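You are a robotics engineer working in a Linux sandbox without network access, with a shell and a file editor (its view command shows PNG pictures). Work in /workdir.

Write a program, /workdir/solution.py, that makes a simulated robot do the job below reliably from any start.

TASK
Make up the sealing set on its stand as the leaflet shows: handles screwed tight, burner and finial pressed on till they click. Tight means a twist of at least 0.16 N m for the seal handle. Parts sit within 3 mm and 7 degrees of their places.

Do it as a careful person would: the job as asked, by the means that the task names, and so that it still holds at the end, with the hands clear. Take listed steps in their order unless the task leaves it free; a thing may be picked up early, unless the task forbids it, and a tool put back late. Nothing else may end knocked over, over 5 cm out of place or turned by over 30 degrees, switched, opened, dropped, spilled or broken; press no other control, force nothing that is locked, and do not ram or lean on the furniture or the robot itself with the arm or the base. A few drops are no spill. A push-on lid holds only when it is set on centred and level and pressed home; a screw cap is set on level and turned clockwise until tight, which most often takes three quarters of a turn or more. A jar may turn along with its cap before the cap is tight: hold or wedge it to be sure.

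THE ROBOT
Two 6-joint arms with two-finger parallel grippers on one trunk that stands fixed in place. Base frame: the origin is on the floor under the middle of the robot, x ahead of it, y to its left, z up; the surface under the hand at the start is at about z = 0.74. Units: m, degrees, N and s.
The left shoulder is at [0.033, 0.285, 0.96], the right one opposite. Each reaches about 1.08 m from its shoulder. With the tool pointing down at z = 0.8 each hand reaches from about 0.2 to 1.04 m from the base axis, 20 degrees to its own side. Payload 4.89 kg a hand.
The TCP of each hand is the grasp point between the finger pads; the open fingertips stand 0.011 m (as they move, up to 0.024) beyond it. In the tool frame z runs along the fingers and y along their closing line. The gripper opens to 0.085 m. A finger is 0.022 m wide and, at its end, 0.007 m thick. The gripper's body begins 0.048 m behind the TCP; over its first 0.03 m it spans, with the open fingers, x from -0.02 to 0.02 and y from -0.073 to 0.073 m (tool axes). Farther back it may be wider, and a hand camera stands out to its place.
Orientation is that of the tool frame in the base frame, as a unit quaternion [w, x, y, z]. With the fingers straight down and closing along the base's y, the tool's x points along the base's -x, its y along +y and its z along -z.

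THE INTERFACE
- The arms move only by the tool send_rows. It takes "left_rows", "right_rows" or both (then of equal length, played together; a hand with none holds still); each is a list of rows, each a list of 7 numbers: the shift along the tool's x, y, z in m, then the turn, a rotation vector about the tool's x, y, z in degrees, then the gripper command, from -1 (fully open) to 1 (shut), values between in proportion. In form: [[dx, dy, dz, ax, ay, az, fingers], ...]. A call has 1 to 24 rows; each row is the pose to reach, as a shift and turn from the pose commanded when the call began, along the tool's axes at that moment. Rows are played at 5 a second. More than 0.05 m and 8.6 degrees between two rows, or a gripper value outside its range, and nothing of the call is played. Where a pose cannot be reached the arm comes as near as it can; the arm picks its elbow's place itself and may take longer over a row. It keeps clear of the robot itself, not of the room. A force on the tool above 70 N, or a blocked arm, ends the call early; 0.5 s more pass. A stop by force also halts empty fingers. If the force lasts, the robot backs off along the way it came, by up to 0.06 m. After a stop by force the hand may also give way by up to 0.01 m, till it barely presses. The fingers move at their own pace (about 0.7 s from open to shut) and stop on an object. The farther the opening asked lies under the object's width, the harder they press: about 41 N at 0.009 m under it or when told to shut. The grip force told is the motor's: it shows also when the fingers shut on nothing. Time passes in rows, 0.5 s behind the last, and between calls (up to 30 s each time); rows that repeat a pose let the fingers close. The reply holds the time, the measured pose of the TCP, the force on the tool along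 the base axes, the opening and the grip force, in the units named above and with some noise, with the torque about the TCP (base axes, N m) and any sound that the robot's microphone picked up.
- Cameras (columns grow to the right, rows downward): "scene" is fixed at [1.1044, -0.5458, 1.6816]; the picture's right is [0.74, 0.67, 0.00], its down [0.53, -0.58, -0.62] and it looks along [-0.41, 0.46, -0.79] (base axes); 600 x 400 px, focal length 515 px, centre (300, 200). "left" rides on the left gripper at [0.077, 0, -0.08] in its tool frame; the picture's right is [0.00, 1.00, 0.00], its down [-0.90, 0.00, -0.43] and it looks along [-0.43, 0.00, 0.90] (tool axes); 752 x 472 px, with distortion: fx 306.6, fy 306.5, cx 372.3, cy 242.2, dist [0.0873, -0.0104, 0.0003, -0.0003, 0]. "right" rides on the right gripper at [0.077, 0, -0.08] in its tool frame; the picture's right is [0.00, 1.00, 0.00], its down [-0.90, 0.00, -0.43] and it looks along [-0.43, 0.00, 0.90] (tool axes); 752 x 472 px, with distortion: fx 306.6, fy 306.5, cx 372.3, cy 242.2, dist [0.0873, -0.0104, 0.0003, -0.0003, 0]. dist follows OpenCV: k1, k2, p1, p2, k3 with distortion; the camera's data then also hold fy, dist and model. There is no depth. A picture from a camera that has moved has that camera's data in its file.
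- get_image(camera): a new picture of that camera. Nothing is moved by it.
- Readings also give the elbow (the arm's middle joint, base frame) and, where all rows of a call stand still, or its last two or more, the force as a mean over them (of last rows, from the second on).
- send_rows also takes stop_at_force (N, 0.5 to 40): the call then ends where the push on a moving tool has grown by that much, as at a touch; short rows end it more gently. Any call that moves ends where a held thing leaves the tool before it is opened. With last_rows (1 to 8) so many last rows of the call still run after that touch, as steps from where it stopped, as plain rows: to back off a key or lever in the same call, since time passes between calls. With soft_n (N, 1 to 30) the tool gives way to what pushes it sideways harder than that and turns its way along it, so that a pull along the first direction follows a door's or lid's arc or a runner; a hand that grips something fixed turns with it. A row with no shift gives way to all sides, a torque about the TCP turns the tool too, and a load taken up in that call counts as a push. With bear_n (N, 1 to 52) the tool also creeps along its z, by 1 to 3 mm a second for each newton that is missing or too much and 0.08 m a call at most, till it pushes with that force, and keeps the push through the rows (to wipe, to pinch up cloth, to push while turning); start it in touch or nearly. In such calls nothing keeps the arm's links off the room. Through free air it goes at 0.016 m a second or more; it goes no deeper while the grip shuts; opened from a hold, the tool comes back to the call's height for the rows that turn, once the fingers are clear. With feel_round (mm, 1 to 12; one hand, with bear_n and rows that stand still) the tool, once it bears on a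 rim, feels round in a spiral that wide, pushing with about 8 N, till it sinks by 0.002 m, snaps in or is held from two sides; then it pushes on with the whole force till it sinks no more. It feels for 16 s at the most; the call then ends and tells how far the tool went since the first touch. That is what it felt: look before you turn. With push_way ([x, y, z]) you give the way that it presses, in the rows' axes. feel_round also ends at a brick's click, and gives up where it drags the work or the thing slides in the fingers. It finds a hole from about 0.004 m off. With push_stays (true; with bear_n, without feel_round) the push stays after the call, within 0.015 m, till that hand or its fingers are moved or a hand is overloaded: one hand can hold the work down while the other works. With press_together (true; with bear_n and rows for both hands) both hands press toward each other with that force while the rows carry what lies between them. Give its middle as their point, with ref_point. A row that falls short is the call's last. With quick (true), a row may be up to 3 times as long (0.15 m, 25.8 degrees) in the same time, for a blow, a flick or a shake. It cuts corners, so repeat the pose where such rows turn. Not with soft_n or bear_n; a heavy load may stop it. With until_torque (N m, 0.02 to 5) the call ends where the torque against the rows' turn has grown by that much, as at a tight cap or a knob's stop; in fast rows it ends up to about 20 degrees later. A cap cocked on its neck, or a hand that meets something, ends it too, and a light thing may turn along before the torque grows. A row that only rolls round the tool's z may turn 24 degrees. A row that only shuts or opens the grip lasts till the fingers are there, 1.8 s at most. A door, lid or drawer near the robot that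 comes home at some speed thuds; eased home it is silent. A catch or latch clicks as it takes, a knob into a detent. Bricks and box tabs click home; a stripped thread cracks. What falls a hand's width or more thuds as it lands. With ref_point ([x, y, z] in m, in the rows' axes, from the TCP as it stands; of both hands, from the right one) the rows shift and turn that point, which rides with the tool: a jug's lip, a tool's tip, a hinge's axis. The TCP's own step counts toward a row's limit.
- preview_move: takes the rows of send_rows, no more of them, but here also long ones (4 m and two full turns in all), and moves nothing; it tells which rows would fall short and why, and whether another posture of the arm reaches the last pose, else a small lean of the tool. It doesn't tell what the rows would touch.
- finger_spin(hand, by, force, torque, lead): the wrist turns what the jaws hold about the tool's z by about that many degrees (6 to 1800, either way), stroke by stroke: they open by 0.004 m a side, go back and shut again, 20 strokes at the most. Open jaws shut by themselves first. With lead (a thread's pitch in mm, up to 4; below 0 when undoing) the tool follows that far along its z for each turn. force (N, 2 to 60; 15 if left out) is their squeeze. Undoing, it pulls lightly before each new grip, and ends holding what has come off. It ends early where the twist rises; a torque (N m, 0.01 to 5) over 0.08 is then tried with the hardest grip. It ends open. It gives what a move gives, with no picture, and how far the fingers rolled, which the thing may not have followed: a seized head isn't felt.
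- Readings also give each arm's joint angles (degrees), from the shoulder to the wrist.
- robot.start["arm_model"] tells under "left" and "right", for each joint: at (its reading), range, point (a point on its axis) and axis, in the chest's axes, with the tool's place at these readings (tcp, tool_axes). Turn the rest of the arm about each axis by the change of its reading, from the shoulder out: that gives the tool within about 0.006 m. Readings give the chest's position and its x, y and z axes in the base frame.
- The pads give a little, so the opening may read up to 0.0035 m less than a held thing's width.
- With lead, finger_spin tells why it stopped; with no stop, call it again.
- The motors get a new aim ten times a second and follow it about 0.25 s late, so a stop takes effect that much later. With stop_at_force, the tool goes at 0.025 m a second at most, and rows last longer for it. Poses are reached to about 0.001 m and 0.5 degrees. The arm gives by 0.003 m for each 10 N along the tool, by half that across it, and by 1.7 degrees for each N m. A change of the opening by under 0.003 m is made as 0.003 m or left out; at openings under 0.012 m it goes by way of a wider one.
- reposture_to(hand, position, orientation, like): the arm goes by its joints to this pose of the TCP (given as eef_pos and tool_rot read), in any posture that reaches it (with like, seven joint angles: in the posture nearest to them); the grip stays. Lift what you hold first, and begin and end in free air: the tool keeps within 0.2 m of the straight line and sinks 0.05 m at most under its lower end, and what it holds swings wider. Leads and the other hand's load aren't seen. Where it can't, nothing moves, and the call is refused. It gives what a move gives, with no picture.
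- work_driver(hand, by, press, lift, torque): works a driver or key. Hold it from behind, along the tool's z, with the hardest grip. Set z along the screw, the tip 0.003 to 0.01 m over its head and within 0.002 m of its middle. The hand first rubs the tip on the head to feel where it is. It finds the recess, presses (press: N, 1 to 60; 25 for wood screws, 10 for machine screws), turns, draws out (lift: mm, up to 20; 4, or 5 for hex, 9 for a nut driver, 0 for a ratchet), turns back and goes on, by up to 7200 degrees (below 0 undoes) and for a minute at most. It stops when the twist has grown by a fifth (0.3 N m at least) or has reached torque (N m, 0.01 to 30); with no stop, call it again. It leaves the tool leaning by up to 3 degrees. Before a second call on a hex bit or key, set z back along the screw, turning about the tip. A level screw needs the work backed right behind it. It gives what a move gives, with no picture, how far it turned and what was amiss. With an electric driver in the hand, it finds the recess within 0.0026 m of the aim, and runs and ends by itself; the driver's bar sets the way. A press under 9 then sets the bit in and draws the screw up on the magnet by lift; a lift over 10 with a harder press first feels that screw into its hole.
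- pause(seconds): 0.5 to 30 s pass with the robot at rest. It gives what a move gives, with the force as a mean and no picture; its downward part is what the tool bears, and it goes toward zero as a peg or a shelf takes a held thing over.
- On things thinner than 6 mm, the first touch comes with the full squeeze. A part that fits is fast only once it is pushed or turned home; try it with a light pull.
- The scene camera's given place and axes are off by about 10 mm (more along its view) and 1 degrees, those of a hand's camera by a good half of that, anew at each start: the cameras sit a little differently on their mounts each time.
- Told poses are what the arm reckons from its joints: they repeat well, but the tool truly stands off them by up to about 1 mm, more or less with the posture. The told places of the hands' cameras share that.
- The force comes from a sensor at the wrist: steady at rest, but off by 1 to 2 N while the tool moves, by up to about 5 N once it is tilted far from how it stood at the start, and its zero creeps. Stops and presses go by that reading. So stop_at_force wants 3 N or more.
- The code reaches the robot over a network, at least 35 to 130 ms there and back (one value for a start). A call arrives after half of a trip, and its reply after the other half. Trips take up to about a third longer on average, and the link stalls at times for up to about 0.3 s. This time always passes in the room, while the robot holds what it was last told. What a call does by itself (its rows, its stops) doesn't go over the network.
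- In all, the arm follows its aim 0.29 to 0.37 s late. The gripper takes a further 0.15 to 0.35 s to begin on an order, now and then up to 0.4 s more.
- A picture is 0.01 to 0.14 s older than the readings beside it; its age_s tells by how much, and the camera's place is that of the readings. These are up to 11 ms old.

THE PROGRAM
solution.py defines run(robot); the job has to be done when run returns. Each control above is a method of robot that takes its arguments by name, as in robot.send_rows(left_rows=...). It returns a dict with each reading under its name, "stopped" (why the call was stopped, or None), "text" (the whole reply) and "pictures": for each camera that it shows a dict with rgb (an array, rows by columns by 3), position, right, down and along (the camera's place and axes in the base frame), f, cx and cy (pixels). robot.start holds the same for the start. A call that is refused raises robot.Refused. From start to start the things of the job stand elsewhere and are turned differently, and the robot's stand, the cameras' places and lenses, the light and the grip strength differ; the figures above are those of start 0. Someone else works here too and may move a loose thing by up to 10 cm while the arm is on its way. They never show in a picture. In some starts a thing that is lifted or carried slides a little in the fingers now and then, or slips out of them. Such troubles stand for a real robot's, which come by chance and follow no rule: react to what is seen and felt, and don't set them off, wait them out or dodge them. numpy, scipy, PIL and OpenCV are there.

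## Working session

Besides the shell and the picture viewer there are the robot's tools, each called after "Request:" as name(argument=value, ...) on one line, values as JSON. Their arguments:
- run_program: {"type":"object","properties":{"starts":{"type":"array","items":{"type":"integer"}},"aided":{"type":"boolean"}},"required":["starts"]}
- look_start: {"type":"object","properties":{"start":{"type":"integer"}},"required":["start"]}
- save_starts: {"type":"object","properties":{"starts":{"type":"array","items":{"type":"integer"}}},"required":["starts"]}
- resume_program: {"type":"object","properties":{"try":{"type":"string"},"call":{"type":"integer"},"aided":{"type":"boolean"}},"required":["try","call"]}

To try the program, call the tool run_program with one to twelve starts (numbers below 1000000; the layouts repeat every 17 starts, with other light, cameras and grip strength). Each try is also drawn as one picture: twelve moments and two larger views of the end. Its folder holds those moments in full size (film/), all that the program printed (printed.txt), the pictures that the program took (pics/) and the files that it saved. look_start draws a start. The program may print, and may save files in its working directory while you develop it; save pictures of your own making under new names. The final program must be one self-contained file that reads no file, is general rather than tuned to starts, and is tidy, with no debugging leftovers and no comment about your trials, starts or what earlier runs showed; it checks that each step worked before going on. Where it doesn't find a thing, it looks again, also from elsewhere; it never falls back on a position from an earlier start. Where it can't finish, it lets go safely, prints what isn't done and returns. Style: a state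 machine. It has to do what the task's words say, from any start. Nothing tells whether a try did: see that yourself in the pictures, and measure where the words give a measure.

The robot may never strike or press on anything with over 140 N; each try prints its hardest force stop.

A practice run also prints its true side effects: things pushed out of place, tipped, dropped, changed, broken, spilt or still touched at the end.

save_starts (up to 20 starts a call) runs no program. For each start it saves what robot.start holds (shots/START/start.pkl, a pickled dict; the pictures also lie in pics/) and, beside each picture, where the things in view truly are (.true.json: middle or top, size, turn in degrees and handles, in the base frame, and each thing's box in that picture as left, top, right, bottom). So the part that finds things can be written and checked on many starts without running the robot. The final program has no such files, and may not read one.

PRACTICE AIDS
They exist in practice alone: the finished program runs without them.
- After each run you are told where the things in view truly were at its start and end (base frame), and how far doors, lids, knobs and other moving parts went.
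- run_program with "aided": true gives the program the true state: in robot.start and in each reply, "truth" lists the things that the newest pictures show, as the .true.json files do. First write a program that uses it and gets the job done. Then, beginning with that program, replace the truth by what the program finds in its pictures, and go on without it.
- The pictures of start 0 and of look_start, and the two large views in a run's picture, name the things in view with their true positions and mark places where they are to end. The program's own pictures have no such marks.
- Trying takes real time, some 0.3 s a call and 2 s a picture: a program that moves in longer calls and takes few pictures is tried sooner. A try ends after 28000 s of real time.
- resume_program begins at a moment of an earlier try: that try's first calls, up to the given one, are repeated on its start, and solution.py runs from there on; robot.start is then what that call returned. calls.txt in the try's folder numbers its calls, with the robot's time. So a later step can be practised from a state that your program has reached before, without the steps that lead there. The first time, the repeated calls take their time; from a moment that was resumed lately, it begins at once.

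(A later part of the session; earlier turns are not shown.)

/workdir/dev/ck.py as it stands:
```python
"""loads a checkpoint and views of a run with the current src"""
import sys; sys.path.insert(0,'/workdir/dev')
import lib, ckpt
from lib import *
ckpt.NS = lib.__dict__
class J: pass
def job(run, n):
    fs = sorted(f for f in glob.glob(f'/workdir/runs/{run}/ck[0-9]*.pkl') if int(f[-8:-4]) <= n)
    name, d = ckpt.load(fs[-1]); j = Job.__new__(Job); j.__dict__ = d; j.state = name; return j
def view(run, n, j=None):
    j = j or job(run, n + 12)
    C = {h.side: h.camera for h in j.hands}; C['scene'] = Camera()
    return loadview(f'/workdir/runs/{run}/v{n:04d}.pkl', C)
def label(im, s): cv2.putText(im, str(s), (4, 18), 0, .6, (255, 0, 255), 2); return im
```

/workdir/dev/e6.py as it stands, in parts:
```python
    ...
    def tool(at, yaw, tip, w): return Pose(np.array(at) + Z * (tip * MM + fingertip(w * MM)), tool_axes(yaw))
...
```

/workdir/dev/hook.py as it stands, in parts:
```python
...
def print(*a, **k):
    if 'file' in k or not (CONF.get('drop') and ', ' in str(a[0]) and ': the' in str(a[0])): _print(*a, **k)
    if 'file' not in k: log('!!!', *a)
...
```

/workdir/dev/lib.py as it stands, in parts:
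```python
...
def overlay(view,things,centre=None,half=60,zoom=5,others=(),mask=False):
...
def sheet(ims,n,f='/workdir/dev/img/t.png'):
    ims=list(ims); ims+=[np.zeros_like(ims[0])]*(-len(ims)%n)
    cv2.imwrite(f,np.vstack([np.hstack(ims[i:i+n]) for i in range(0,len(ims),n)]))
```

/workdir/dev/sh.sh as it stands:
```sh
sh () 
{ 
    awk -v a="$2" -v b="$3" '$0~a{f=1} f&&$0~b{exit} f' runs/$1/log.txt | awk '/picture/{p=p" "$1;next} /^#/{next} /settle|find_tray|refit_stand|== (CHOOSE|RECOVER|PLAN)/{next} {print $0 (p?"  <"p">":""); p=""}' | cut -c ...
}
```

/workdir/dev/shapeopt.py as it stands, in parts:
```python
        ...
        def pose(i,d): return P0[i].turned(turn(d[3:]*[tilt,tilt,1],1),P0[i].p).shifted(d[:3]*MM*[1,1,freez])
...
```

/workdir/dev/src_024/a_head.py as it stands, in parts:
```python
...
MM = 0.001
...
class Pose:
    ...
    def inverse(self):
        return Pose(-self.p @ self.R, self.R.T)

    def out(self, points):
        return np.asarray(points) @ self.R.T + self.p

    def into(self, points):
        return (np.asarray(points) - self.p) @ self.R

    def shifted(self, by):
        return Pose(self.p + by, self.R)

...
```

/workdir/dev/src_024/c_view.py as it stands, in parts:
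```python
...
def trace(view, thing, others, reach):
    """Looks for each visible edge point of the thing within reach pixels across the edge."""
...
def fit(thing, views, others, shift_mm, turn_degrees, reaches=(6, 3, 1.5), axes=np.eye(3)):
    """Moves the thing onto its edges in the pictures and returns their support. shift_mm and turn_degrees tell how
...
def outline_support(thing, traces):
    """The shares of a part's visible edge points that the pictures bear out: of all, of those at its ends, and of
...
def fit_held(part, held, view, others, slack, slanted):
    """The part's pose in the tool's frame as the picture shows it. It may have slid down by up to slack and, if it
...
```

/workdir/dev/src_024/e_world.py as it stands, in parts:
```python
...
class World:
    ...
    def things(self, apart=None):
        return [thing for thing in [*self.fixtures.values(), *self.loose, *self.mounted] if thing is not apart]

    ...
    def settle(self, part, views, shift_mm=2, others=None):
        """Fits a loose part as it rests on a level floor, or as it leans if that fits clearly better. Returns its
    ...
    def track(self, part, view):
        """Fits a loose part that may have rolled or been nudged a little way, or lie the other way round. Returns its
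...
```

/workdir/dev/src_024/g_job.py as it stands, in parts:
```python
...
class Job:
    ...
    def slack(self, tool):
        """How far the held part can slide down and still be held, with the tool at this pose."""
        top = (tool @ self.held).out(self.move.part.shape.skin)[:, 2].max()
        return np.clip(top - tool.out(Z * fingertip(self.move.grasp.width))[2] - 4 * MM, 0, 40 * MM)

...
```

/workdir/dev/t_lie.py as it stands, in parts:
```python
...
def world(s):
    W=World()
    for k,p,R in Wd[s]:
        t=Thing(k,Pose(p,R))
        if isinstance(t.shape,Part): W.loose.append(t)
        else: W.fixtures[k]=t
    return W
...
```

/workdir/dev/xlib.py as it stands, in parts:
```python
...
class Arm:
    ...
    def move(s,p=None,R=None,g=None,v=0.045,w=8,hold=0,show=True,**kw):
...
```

```bash
cd /workdir && awk '/^#17[2-9]|^#18|^#19|^#20[0-4]/' runs/024_start1508/log.txt | grep -v '^#1[89] ' | cut -c1-330; cat dev/vs.py | head -30; python dev/vs.py 024_start1508 138 178 190 200
```

```text
#172 picture right
#173 t=358.6 send_r r 2 q p=[ 646.5 -211.9  856.4] F=[-1.0, 0.2, 0.4] T=[-0.03, -0.13, 0.01] w=36.0/0.0
#174 t=361.2 send_r r 9 {'stop_at_force': 5} p=[ 646.4 -211.9  814.3] F=[0.0, -0.4, 0.8] T=[0.05, 0.01, 0.02] w=36.0/0.0
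#175 t=362.7 send_r r 1 {} p=[ 646.3 -211.8  814.4] F=[0.1, -0.3, 0.9] T=[0.08, 0.03, 0.03] w=27.1/45.4
#176 t=364.4 send_r r 5 q p=[ 646.2 -212.1  833.8] F=[0.3, -0.5, 0.2] T=[0.07, 0.01, 0.0] w=26.7/45.8
#177 t=369.7 send_r r 22 q p=[695.6 -48.9 897.2] F=[0.0, -0.1, 0.5] T=[0.02, 0.01, 0.03] w=26.7/45.5
#178 picture right
#179 t=371.1 send_r r 2 q p=[695.6 -49.  896.1] F=[-0.5, -0.2, 0.9] T=[0.04, -0.05, 0.03] w=26.7/45.8
#180 t=372.8 send_r r 5 {'stop_at_force': 4} p=[695.  -49.3 883.3] F=[-0.2, -0.6, 0.0] T=[0.08, 0.0, 0.03] w=26.7/45.8
#181 t=373.8 send_r r 1 {'stop_at_force': 4} p=[695.  -49.5 880.6] F=[-0.3, -1.1, -0.6] T=[0.13, -0.03, 0.02] w=26.7/45.6
#182 t=374.9 send_r r 1 {'stop_at_force': 4} p=[695.  -49.5 880.6] F=[0.1, -0.8, 0.7] T=[0.08, 0.02, 0.02] w=26.7/46.3 stopped in row 1 (right hand): the force on the tool changed by as much as was asked; the commanded pose now lies on the row's line, as far along as the tool got
#183 t=392.2 send_r r 4 {'bear_n': 10, 'feel_round': 3, 'push_way': [-0.0003575391917020359, -0.0028691669346203232, 0.9999958200146777]} p=[697.4 -48.8 880.4] F=[-2.8, -0.5, 9.0] T=[0.05, 0.09, 0.02] w=26.7/46.5 the right tool went since the first touch: [0.0024, 0.0005, -0.0001]
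#184 t=393.4 send_r r 1 {'stop_at_force': 4} p=[697.5 -48.7 880.5] F=[-0.3, -0.6, 1.0] T=[0.09, -0.04, 0.0] w=26.7/45.7 stopped in row 1 (right hand): the force on the tool changed by as much as was asked; the commanded pose now lies on the row's line, as far along as the tool got
#185 t=410.8 send_r r 4 {'bear_n': 10, 'feel_round': 4, 'push_way': [0.0018514904498120994, 0.0021397224765936584, 0.9999959967774058]} p=[698.3 -49.  879.5] F=[-1.4, -1.7, 6.7] T=[0.09, 0.07, 0.02] w=26.7/46.3 the right tool went since the first touch: [0.0005, 0.0, -0.001]
#186 t=411.9 send_r r 1 {'stop_at_force': 4} p=[698.3 -49.1 879.6] F=[-0.2, -0.9, 0.8] T=[0.14, -0.02, 0.01] w=26.7/46.1 stopped in row 1 (right hand): the force on the tool changed by as much as was asked; the commanded pose now lies on the row's line, as far along as the tool got
#187 t=413.0 send_r r 2 {} p=[698.3 -49.2 879.6] F=[-0.2, -0.4, 0.3] T=[0.01, -0.05, 0.01] w=26.7/46.1
#188 t=414.7 send_r r 5 q p=[698.3 -49.3 899.4] F=[0.2, -0.3, -1.9] T=[0.03, 0.05, -0.01] w=26.7/45.8
#189 t=416.4 send_r r 5 q p=[695.7 -49.3 913.9] F=[0.4, -1.5, -1.3] T=[0.21, 0.07, 0.01] w=26.7/45.8
#190 picture right
#191 t=418.2 send_r r 4 q p=[695.6 -49.3 896. ] F=[-1.5, -0.1, -1.6] T=[0.01, -0.19, 0.02] w=26.7/45.7
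#192 t=419.5 send_r r 5 {'stop_at_force': 4} p=[695.7 -49.1 892.3] F=[-0.2, 0.1, -1.2] T=[-0.01, -0.01, 0.02] w=26.7/45.8 stopped in row 4 (right hand): the force on the tool changed by as much as was asked; the commanded pose now lies on the row's line, as far along as the tool got
#193 t=436.9 send_r r 4 {'bear_n': 10, 'feel_round': 3, 'push_way': [0.0018608069668588554, -0.0035191180377410064, 0.9999920765714451]} p=[696.5 -47.  891.8] F=[-0.2, -2.5, 6.0] T=[-0.22, 0.04, 0.0] w=26.7/45.6 the right tool went since the first touch: [0.0003, 0.002, -0.0002]
#194 t=438.0 send_r r 4 {'stop_at_force': 4} p=[696.2 -46.7 891.8] F=[0.4, -0.1, -0.8] T=[0.03, 0.0, 0.01] w=26.7/45.7 stopped in row 3 (right hand): the force on the tool changed by as much as was asked; the commanded pose now lies on the row's line, as far along as the tool got
#195 t=455.4 send_r r 4 {'bear_n': 10, 'feel_round': 4, 'push_way': [0.0006476204943902873, -0.007971328801322425, 0.9999680187410176]} p=[698.9 -48.  890.8] F=[0.5, 2.8, 7.8] T=[0.43, -0.17, -0.01] w=26.7/45.4 the right tool went since the first touch: [0.0028, -0.0014, -0.0012]
#196 t=456.5 send_r r 4 {'stop_at_force': 4} p=[698.7 -48.3 890.8] F=[0.1, 1.2, -1.5] T=[0.32, -0.16, 0.02] w=26.7/45.9 stopped in row 3 (right hand): the force on the tool changed by as much as was asked; the commanded pose now lies on the row's line, as far along as the tool got
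#197 t=457.7 send_r r 2 {} p=[698.6 -48.7 890.7] F=[-0.1, 2.6, -0.9] T=[0.5, -0.09, -0.01] w=26.7/45.1
#198 t=459.4 send_r r 5 q p=[698.2 -49.6 910.3] F=[-0.9, -0.7, -2.8] T=[0.11, -0.12, 0.0] w=26.7/45.8
#199 t=463.6 send_r r 10 q p=[567.5 201.1 862. ] F=[3.4, -4.5, 21.2] T=[-0.58, -0.43, 0.06] w=28.1/45.8
#200 picture right
#201 t=465.5 send_r r 5 q p=[564.5 204.2 851.6] F=[-2.1, -1.7, 50.0] T=[-0.67, -0.43, 0.06] w=31.7/45.6
#202 t=466.6 send_r r 11 {'stop_at_force': 4} p=[562.7 202.1 838.5] F=[-0.1, 0.0, 0.4] T=[0.0, -0.01, 0.03] w=27.1/45.9 stopped in row 3 (right hand): the force on the tool changed by as much as was asked; the commanded pose now lies on the row's line, as far along as the tool got
#203 t=468.0 send_r r 1 {} p=[562.6 200.5 839.6] F=[-0.9, -0.9, 0.5] T=[0.12, -0.11, 0.0] w=35.6/0.0
#204 t=469.5 send_r r 4 q p=[562.9 200.1 868.7] F=[-0.2, -0.9, -0.1] T=[0.12, -0.02, 0.0] w=35.6/0.1
"""vs.py run ids... [-c x0,y0,x1,y1] [-z zoom] [-n cols]: sheet of recorded views"""
import sys,pickle,cv2,numpy as np,glob
a=sys.argv[1:]; opt={'-c':'0,0,752,472','-z':'1','-n':'0'}
for k in list(opt):
    if k in a: i=a.index(k); opt[k]=a[i+1]; del a[i:i+2]
x0,y0,x1,y1=map(int,opt['-c'].split(',')); z=float(opt['-z']); ims=[]
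for n in a[1:]:
    d=pickle.load(open(f'/workdir/runs/{a[0]}/v{int(n):04d}.pkl','rb')); im=list(d['pictures'].values())[0]['rgb'][:,:,::-1]
    c=np.zeros((472,752,3),np.uint8); c[:im.shape[0],:im.shape[1]]=im
    im=cv2.resize(c[y0:y1,x0:x1],None,fx=z,fy=z,interpolation=cv2.INTER_CUBIC); cv2.putText(im,n,(3,16),0,.6,(255,0,255),2); ims.append(im)
n=int(opt['-n']) or max(1,min(len(ims),1900//ims[0].shape[1])); ims+=[ims[0]*0]*(-len(ims)%n)
cv2.imwrite('/workdir/dev/img/t.png',np.vstack([np.hstack(ims[i:i+n]) for i in range(0,len(ims),n)]))
```

View /workdir/dev/img/t.png

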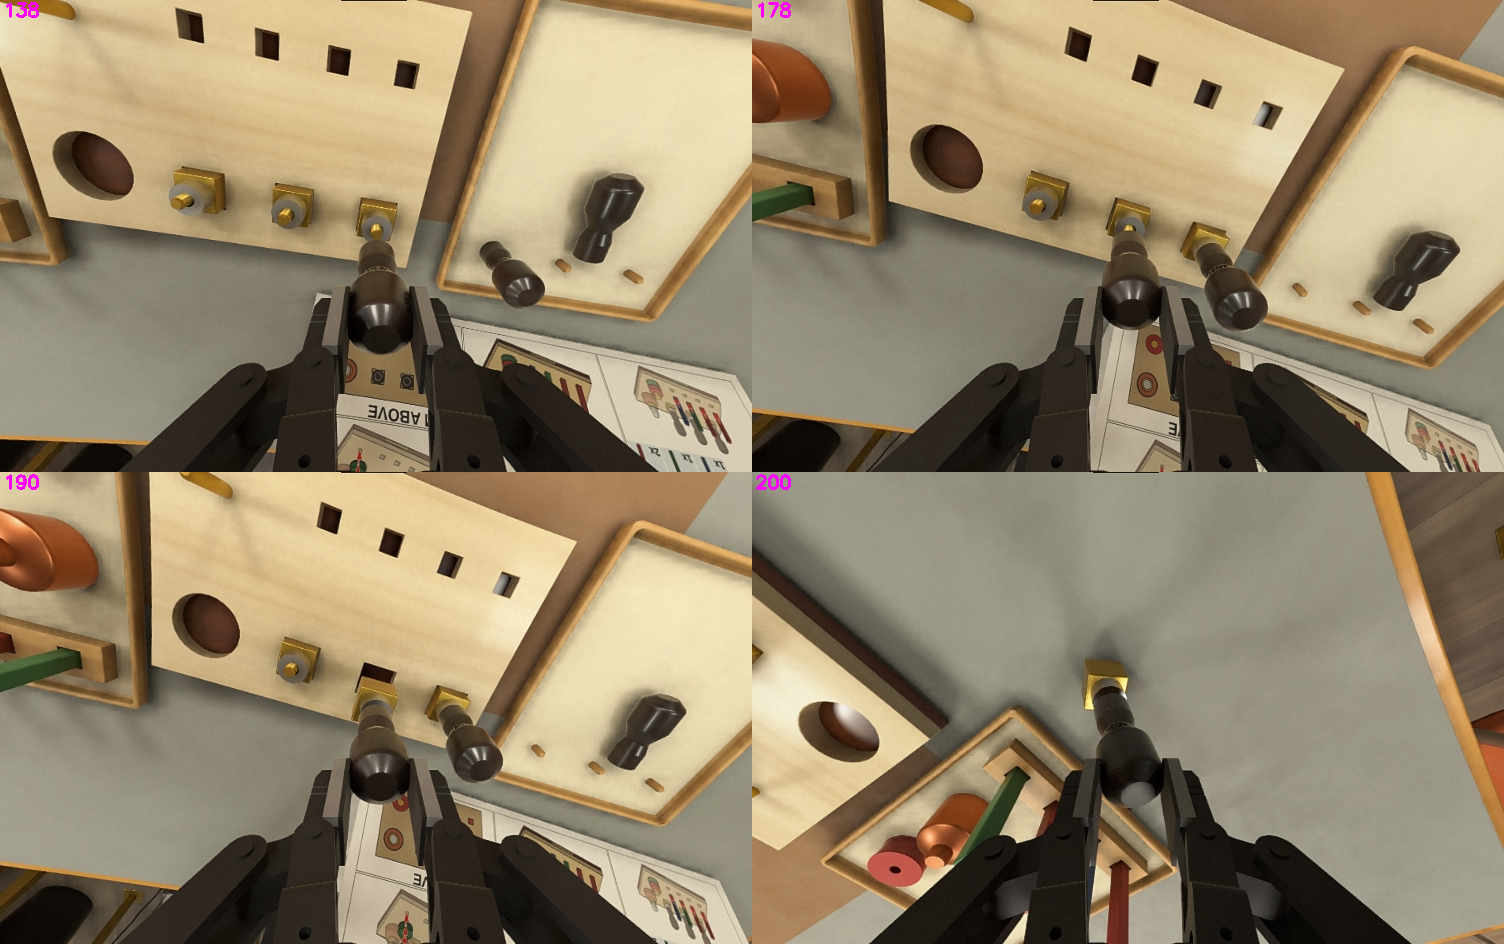

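```bash
cd /workdir && sed -n 1,60p dev/lib.py | grep -n "def " ; cat dev/t_h5.py; grep -E '^#(139|140|141) ' runs/024_start1508/log.txt | cut -c1-150
```

```text
8:def cameras(c=None):
12:def loadview(f,C):
22:def truth(s):
27:def overlay(view,things,centre=None,half=60,zoom=5,others=(),mask=False):
39:def sheet(ims,n,f='/workdir/dev/img/t.png'):
"""fit_held on all recorded carries"""
from ck import *
import re
N=0
for d in sorted(glob.glob('/workdir/runs/01[4-9]_*'))[int(sys.argv[1])::2]:
    run=os.path.basename(d); L=open(d+'/log.txt').read()
    for m in re.finditer(r'== GRASP.*\n(?:#.*\n)*== CARRY \[([^]]*)\] after call (\d+)\n(?:#\d+ t=.*\n)*#(\d+) picture',L):
        name,n0,n=m.group(1),int(m.group(2)),int(m.group(3))
        j=job(run,n0); v=view(run,n,j); p=j.move.part; mv=j.move
        if not max(mv.grasp.width-6*MM,3*MM)<v.opening: continue
        o=j.world.things(p); N+=1
        h=fit_held(p,j.held,v,o,j.slack(mv.goal@j.held.inverse()),min(mv.pick.R[2,2],mv.goal.R[2,2])<.99)
        dd=(h.out(p.shape.middle)-j.held.out(p.shape.middle))*1000; s=np.array(outline_support(p,[trace(v,p,o,1.5)]))
        if length(dd)>2 or s.mean()<.55: print(run,name,n,dd,Rotation.from_matrix(h.R@j.held.R.T).as_rotvec(degrees=True)[1].round(1),s)
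print(N)
#139 t=270.4 send_r r 2 q p=[ 685.9 -109.   896.2] F=[-0.5, -0.7, 0.5] T=[0.1, -0.07, 0.02] w=27.1/46.1
#140 t=273.4 send_r r 11 {'stop_at_force': 4} p=[ 685.9 -109.5  868.3] F=[0.5, -0.4, 1.3] T=[-0.01, 0.1, 0.03] w=27.1/45.9 stopped in row 11 (right ha
#141 t=277.8 send_r r 16 {'until_torque': 0.1} p=[ 686.3 -109.9  867.3] F=[-0.3, -0.7, 0.6] T=[0.06, -0.02, 0.04] w=27.1/45.8
```

```bash
cd /workdir && . dev/sh.sh; W=150 sh 024_start1499 'APPROACH .die 3' 'APPROACH .ferrule 1'; grep -B3 -A1 '!!! die 3' runs/024_start1499/log.txt | cut -c1-260; W=150 sh 024_start1499 'APPROACH .baton 3' 'APPROACH .baton 4'
```

```text
== APPROACH [die 3] after call 68
== GRASP [die 3] after call 70  < #70>
!!! die 3, GRASP: the right arm was stopped on its way
== FIND [die 3] after call 77
   search 1.4s missing {}  < #79 #81 #83>
       die [ 736.62 -312.44  745.  ] tilt 0.0 az 0 yaw 70.2
   plan_step 1.4s: right cost 4.2 pitch 0 tip [ 0.  0. 18.] open 35.0 final True pick [ 736.62 -312.44  745.  ] tilt 0.0 az 0 yaw 70.2 goal [714.58  -
== APPROACH [die 3] after call 83
== GRASP [die 3] after call 85  < #85>
== CARRY [die 3] after call 89
   fit_held 0.0s: d=[-0.01 -0.02 -0.73] turn=[ 0.14  0.02 -0.24] sup=(0.8639388084411621, 128)  < #91>
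== INSERT [die 3] after call 91
   lower_to 0.0s: short -0.4 slid -0.7
== CHECK [die 3] after call 95
   fit_seated 0.0s: die like 0.68 d=[-0.09 -0.2   0.93] at [25.78 45.03 14.93]  < #96>
   plan_step 2.3s: right cost 4.6 pitch 0 tip [0. 0. 4.] open 30.0 final True pick [ 672.29 -270.77  745.  ] tilt 0.0 az 0 yaw 0.0 goal [ 680.81 -129.
#72 t=146.2 send_r r 11 {'stop_at_force': 5} p=[ 737.4 -311.9  787.1] F=[-0.1, -0.4, 0.4] T=[0.07, -0.03, 0.01] w=35.3/0.1
#73 t=147.8 send_r r 1 {} p=[ 737.5 -312.   786.6] F=[-0.1, -0.3, 0.3] T=[0.02, -0.01, 0.01] w=26.0/43.8
#74 t=149.2 send_r r 5 q p=[ 737.1 -312.1  806. ] F=[-0.2, -0.6, -0.4] T=[0.07, -0.01, -0.01] w=7.6/43.6 stopped in row 5 (right hand): the held thing left the tool; the commanded pose is now the measured one
!!! die 3, GRASP: the right arm was stopped on its way
== RECOVER [die 3] after call 74
== APPROACH [baton 3 (green)] after call 393
== GRASP [baton 3 (green)] after call 395  < #395>
== CARRY [baton 3 (green)] after call 399
   fit_held 0.1s: d=[-0.    0.5   6.44] turn=[ 0.11 -0.01  0.1 ] sup=(0.6795184016227722, 98)  < #401>
== INSERT [baton 3 (green)] after call 401
   lower_to 0.0s: short 8.1 slid 6.4
   is_caught 0.0s: False
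   lower_to 0.0s: short 8.0 slid 6.4
   is_caught 0.0s: False
   lower_to 0.0s: short 8.1 slid 6.4
   is_caught 0.0s: False
!!! baton 3 (green), INSERT: the part does not go in
== CARRY [baton 3 (green)] after call 418
   fit_held 0.0s: d=[-0.01 -0.15 -0.08] turn=[ 0.06 -0.01 -0.  ] sup=(0.7210816144943237, 98)  < #420>
== INSERT [baton 3 (green)] after call 420
   lower_to 0.0s: short 7.8 slid 6.4
   is_caught 0.0s: False
   lower_to 0.0s: short 7.9 slid 6.4
   is_caught 0.0s: False
   lower_to 0.0s: short -6.2 slid 6.4
!!! baton 3 (green), INSERT: the part has gone off its place
   plan_aside 0.6s: left cost 0.1 pitch 0 tip [ 0.  0. 32.] open 21.0 final False pick [694.32 173.26 745.  ] tilt 0.0 az 0 yaw -6.4 goal [610.2   33.
== CARRY [baton 3 (green)] after call 434
   fit_held 0.0s: d=[ 0.   -0.11  0.12] turn=[ 0.08 -0.03  0.01] sup=(0.7395510673522949, 98)  < #436>
== SET_DOWN [baton 3 (green)] after call 436
   lower_to 0.0s: short -6.6 slid 6.5
== FIND [baton 3 (green)] after call 443
   fit_seated 0.3s: green baton like 0.0 d=[-0.01 -0.11  0.95] at [-16.11 -50.02  14.95]  < #445 #447 #449>
   search 0.4s missing {}
       green baton [600.86  32.47 740.  ] tilt 0.0 az 0 yaw -7.3
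   plan_step 0.1s: left cost 0.8 pitch 0 tip [ 0.  0. 32.] open 21.0 final True pick [600.86  32.47 740.  ] tilt 0.0 az 0 yaw -7.3 goal [793.84 -74.54
== APPROACH [baton 3 (green)] after call 449
== GRASP [baton 3 (green)] after call 451  < #451>
== CARRY [baton 3 (green)] after call 455
   fit_held 0.0s: d=[-0.18  0.02 -0.2 ] turn=[ 0.67 -0.34  0.05] sup=(0.8073076605796814, 98)  < #457>
== INSERT [baton 3 (green)] after call 457
   lower_to 0.0s: short 0.9 slid -0.2
== CHECK [baton 3 (green)] after call 461
   fit_seated 0.0s: green baton like 0.82 d=[-0.3   0.04  0.46] at [-16.04 -49.7   14.46]  < #462>
   plan_step 0.5s: left cost 0.7 pitch 0 tip [ 0.  0. 32.] open 21.0 final True pick [710.18 249.32 745.  ] tilt 0.0 az 0 yaw -11.8 goal [805.72 -34.1
```

```bash
cd /workdir && sed -n 27,45p dev/lib.py; cat > dev/t_x1.py <<'E'
from ck import *
ims=[]
for run,n0,n in (('024_start1508',176,178),('024_start1499',399,401)):
    j=job(run,n0); v=view(run,n,j); p=j.move.part; o=j.world.things(p); v.carried=[p]
    p.pose=v.tool@j.held; c=p.middle
    ims.append(overlay(v,[],c,100,3))
    if '1508' in run:
        p.pose=(v.tool@j.held).shifted(-Z*.0122); ims.append(overlay(v,[p],c,100,3))
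        for s in range(8,20):
            p.pose=(v.tool@j.held).shifted(-Z*s*MM); fit(p,[v],o,(0.2,0.5,2),(.3,.3,0),(5,2.5,1.5),v.tool.R); print(s,(v.tool.into(p.middle)-j.held.out(p.shape.middle))*1000,outline_support(p,[trace(v,p,o,1.5)]))
    else: ims.append(overlay(v,[p],c,100,3))
    h=fit_held(p,j.held,v,o,j.slack(j.move.goal@j.held.inverse()),False); print(j.slack(j.move.goal@j.held.inverse()))
    ims.append(overlay(v,[p],c,100,3))
sheet(ims,3)
E
cd dev && python t_x1.py; cd ..; grep -A14 'APPROACH .baton 3' runs/024_start1499/log.txt | head -24 | cut -c1-170; grep 'green baton \[' runs/024_start1499/log.txt | head -1
```

```text
def overlay(view,things,centre=None,half=60,zoom=5,others=(),mask=False):
    im=view.rgb[:,:,::-1].astype(np.uint8).copy()
    if mask:
        im[cv2.morphologyEx(view.free,cv2.MORPH_GRADIENT,np.ones((2,2),np.uint8))>0]=(255,0,255)
    if centre is None: o=np.zeros(2); sz=np.array(im.shape[1::-1])
    else: o=np.round(view.project(centre))-half; sz=np.array([2*half]*2)
    M=np.array([[zoom,0,(-o[0]+.5)*zoom-.5],[0,zoom,(-o[1]+.5)*zoom-.5]],float)
    im=cv2.warpAffine(im,M,tuple(int(a) for a in sz*zoom),flags=cv2.INTER_CUBIC)
    for t in things:
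        P,_,_=t.edges(view.pose.p); P=P[view.visible(t,P,others)]
        for u in view.project(P)@M[:,:2].T+M[:,2]: cv2.circle(im,tuple(int(a) for a in np.round(u)),1 if zoom>1.7 else 0,(255,255,0) if 'green' not in t.kind else (255,0,255),-1)
    return im
def sheet(ims,n,f='/workdir/dev/img/t.png'):
    ims=list(ims); ims+=[np.zeros_like(ims[0])]*(-len(ims)%n)
    cv2.imwrite(f,np.vstack([np.hstack(ims[i:i+n]) for i in range(0,len(ims),n)]))
8 [ 0.03 -0.19 12.04] (np.float32(0.50480413), np.float64(0.3432206047905816), np.float64(0.40266243886139436))
9 [ 0.05 -0.11 13.31] (np.float32(0.57799375), np.float64(0.5199094701696325), np.float64(0.7145082506082826))
10 [ 0.04 -0.1  13.35] (np.float32(0.56366223), np.float64(0.5192599119963469), np.float64(0.7140224262819452))
11 [ 0.02 -0.09 13.38] (np.float32(0.5850372), np.float64(0.5199125784414785), np.float64(0.7316961773371292))
12 [ 0.01 -0.1  13.42] (np.float32(0.5710581), np.float64(0.5201899210611979), np.float64(0.7142731618073027))
13 [-0.01 -0.11 13.47] (np.float32(0.56370217), np.float64(0.5193649221349645), np.float64(0.7140237840555482))
14 [-0.02 -0.1  13.51] (np.float32(0.57790357), np.float64(0.5196723937988281), np.float64(0.7145052117816473))
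15 [-0.07 -0.03 15.37] (np.float32(0.60714287), np.float64(0.633597903781467), np.float64(0.4104116084211964))
16 [-0.01 -0.   16.54] (np.float32(0.66563946), np.float64(0.7822592301802201), np.float64(0.45310825412556277))
17 [-0.04 -0.   16.75] (np.float32(0.6804643), np.float64(0.8236282348632813), np.float64(0.5031670069290419))
18 [-0.07 -0.01 16.86] (np.float32(0.66980505), np.float64(0.7694675098765981), np.float64(0.5106521218509997))
19 [-0.09 -0.03 16.92] (np.float32(0.67884076), np.float64(0.7693462718616833), np.float64(0.5491398956816075))
0.018519930527207688
0.04
== APPROACH [baton 3 (green)] after call 393
#394 t=846.1 send_r l 12 q p=[693.9 172.9 878.7] F=[0.3, 0.4, -0.1] T=[-0.07, 0.04, 0.02] w=20.8/0.1
#395 picture left
   settle 0.0s: green baton like 0.26 d=[-1.2   0.11  0.  ] tilt 0
   settle 0.0s: green baton like 0.21 d=[-1.18  0.1   0.  ] tilt 180
   settle 0.0s: green baton like 0.21 d=[ 0.12 -0.44  0.  ] tilt 0
   settle 0.0s: green baton like 0.92 d=[2.92 4.04 0.  ] tilt 0
   settle 0.0s: green baton like 0.89 d=[1.78 3.86 0.  ] tilt 0
   settle 0.0s: green baton like 0.93 d=[0.94 3.37 0.  ] tilt 0
   settle 0.0s: green baton like 0.92 d=[0.06 2.9  0.  ] tilt 0
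   settle 0.0s: green baton like 0.92 d=[-0.38  2.33  0.  ] tilt 0
   settle 0.0s: green baton like 0.92 d=[5.22 1.26 0.  ] tilt 0
   settle 0.0s: green baton like 0.92 d=[2.81 1.1  0.  ] tilt 0
   settle 0.0s: green baton like 0.89 d=[1.18 0.99 0.  ] tilt 0
   settle 0.0s: green baton like 0.92 d=[0.36 0.51 0.  ] tilt 0
--
== APPROACH [baton 3 (green)] after call 449
#450 t=1003.5 send_r l 10 q p=[601.1  32.1 874.3] F=[0.1, 0.8, 0.3] T=[-0.12, -0.01, 0.0] w=20.8/0.1
#451 picture left
   settle 0.0s: green baton like 0.95 d=[-0.82 -0.54  0.  ] tilt 0
   settle 0.0s: green baton like 0.95 d=[-0.83 -0.54  0.  ] tilt 180
   settle 0.0s: green baton like 0.84 d=[-0.05  0.01  0.  ] tilt 0
== GRASP [baton 3 (green)] after call 451
#452 t=1004.9 send_r l 2 q p=[599.9  31.9 874.4] F=[0.2, 1.0, -0.3] T=[-0.14, 0.01, 0.01] w=20.8/0.1
       green baton [692.64 167.85 745.  ] tilt 0.0 az 0 yaw 78.5
```

View /workdir/dev/img/t.png

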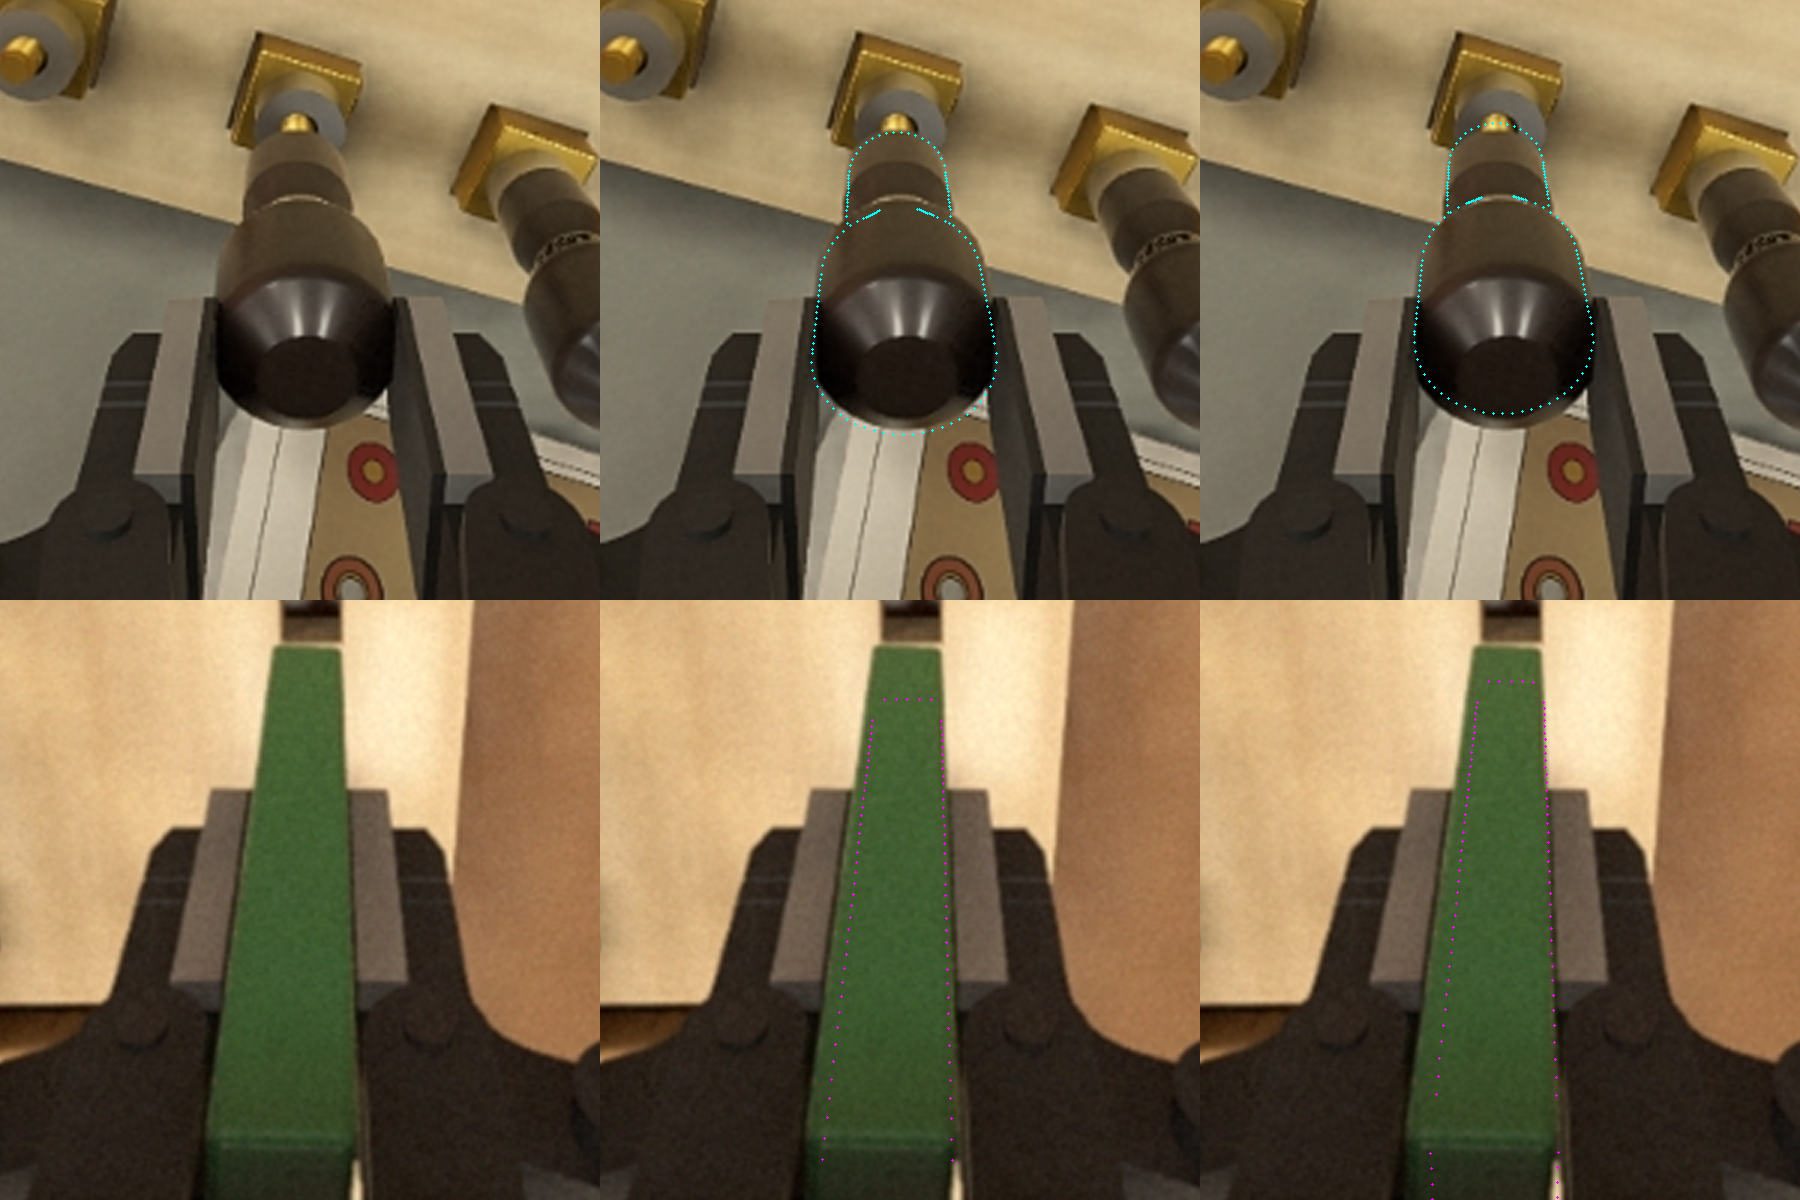

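```bash
cd /workdir && grep -n 'settle.*green baton' runs/024_start1499/log.txt | head -12 | cut -c1-120; cat > dev/t_x2.py <<'E'
from ck import *
ims=[]
run='024_start1499'
j=job(run,393); v=view(run,395,j); p=j.move.part; o=j.world.things(p); c=p.middle
ims.append(overlay(v,[p],c,100,3,o,True))
first=p.pose
p.pose=Pose([.6928,.1685,.745],first.R); ims.append(overlay(v,[p],c,100,3,o))
print(j.world.settle(p,[v],3),p.pose.p,outline_support(p,[trace(v,p,o,1.5)]))
p.pose=first
print(j.world.track(p,v),p.pose.p,p.tilt,outline_support(p,[trace(v,p,o,1.5)]),v.pose.p); ims.append(overlay(v,[p],c,100,3,o))
sheet(ims,3)
E
cd dev && python t_x2.py
```

```text
632:   settle 0.0s: green baton like 0.6 d=[-0.42  0.51  0.  ] tilt 0
667:   settle 0.0s: green baton like 0.86 d=[0.93 3.08 0.  ] tilt 0
855:   settle 0.0s: green baton like 0.78 d=[1.17 1.82 0.  ] tilt 0
913:   settle 0.0s: green baton like 0.26 d=[-1.2   0.11  0.  ] tilt 0
914:   settle 0.0s: green baton like 0.21 d=[-1.18  0.1   0.  ] tilt 180
915:   settle 0.0s: green baton like 0.21 d=[ 0.12 -0.44  0.  ] tilt 0
916:   settle 0.0s: green baton like 0.92 d=[2.92 4.04 0.  ] tilt 0
917:   settle 0.0s: green baton like 0.89 d=[1.78 3.86 0.  ] tilt 0
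918:   settle 0.0s: green baton like 0.93 d=[0.94 3.37 0.  ] tilt 0
919:   settle 0.0s: green baton like 0.92 d=[0.06 2.9  0.  ] tilt 0
920:   settle 0.0s: green baton like 0.92 d=[-0.38  2.33  0.  ] tilt 0
921:   settle 0.0s: green baton like 0.92 d=[5.22 1.26 0.  ] tilt 0
0.0 [0.69 0.17 0.74] (np.float32(0.8947368), np.float64(0.8947368264198303), np.float64(0.8947368621826172))
0 [ 0.78 -0.12  0.75] 0.0 (np.float32(nan), np.float32(nan), np.float32(nan)) [0.61 0.19 0.96]/workdir/dev/_all.py:851: RuntimeWarning: Mean of empty slice.
  return agree.mean(), *((agree[group].sum() + 2 * agree.mean()) / (sum(group) + 2) for group in (at_end, at_head))
numpy/_core/_methods.py:144: RuntimeWarning: invalid value encountered in divide
  ret = ret.dtype.type(ret / rcount)
```

View /workdir/dev/img/t.png

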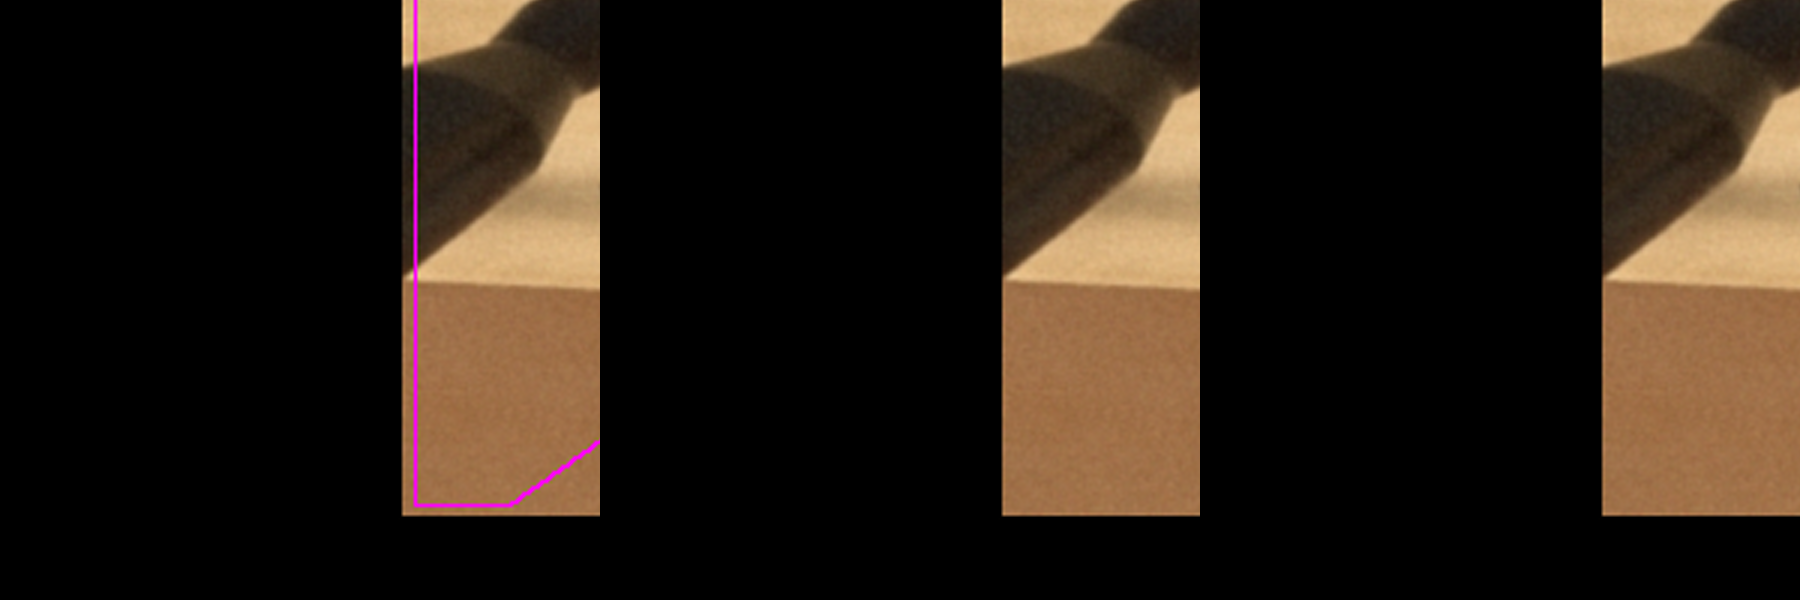

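```bash
cd /workdir/dev && sed -i 's/p=j.move.part;/p=[q for q in j.world.loose if q.kind=="green baton"][0];/; s/p.pose.p,/p.pose.p*1000,/g' t_x2.py && python t_x2.py; cat t_app.py
```

```text
0.8933333158493042 [693.54 168.02 745.  ] (np.float32(0.8933333), np.float64(0.8933333158493042), np.float64(0.8933333359755479))
0.8375 [692.38 168.08 745.  ] 0.0 (np.float32(0.9375), np.float64(0.9375), np.float64(0.9375)) [0.61 0.19 0.96]
"""track() on all recorded approaches"""
from ck import *
import re
S={}
for d in sorted(glob.glob('/workdir/runs/01[4-9]_*'))[int(sys.argv[1])::2]:
    run=os.path.basename(d); L=open(d+'/log.txt').read()
    for m in re.finditer(r'plan_step.*pick \[([^]]*)\].*\n== APPROACH \[([^]]*)\] after call (\d+)\n(?:#\d+ t=.*\n)*#(\d+) picture.*\n(?:   .*\n)*(.*)\n((?:#.*\n)*)(.*)',L):
        pick,name,n0,n=np.array(m[1].split(),float)*MM,m[2],int(m[3]),int(m[4])
        j=job(run,n0); w=j.world; v=view(run,n,j)
        c=[p for p in w.loose if p.kind.split()[-1] in name]
        if not c: continue
        p=min(c,key=lambda p:length(p.pose.p-pick))
        if length(p.pose.p-pick)>.002: continue
        q=p.at(p.pose); a=w.settle(q,[v],3,w.things(p)) or 0; t0=time.time(); b=w.track(p,v); S.setdefault(p.kind.split()[-1],[]).append(round(b,2))
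        if b<.55 or length(p.middle-q.middle)>.3*MM: print(run,name,n,'%.2f %.2f'%(a,b),(p.middle-q.middle)*1000,'%.1fs'%(time.time()-t0),m[5][-30:] if '!!!' in m[5] else '',m[7][-40:] if '!!!' in m[7] else '')
print({k:sorted(v)[:6] for k,v in S.items()})
```

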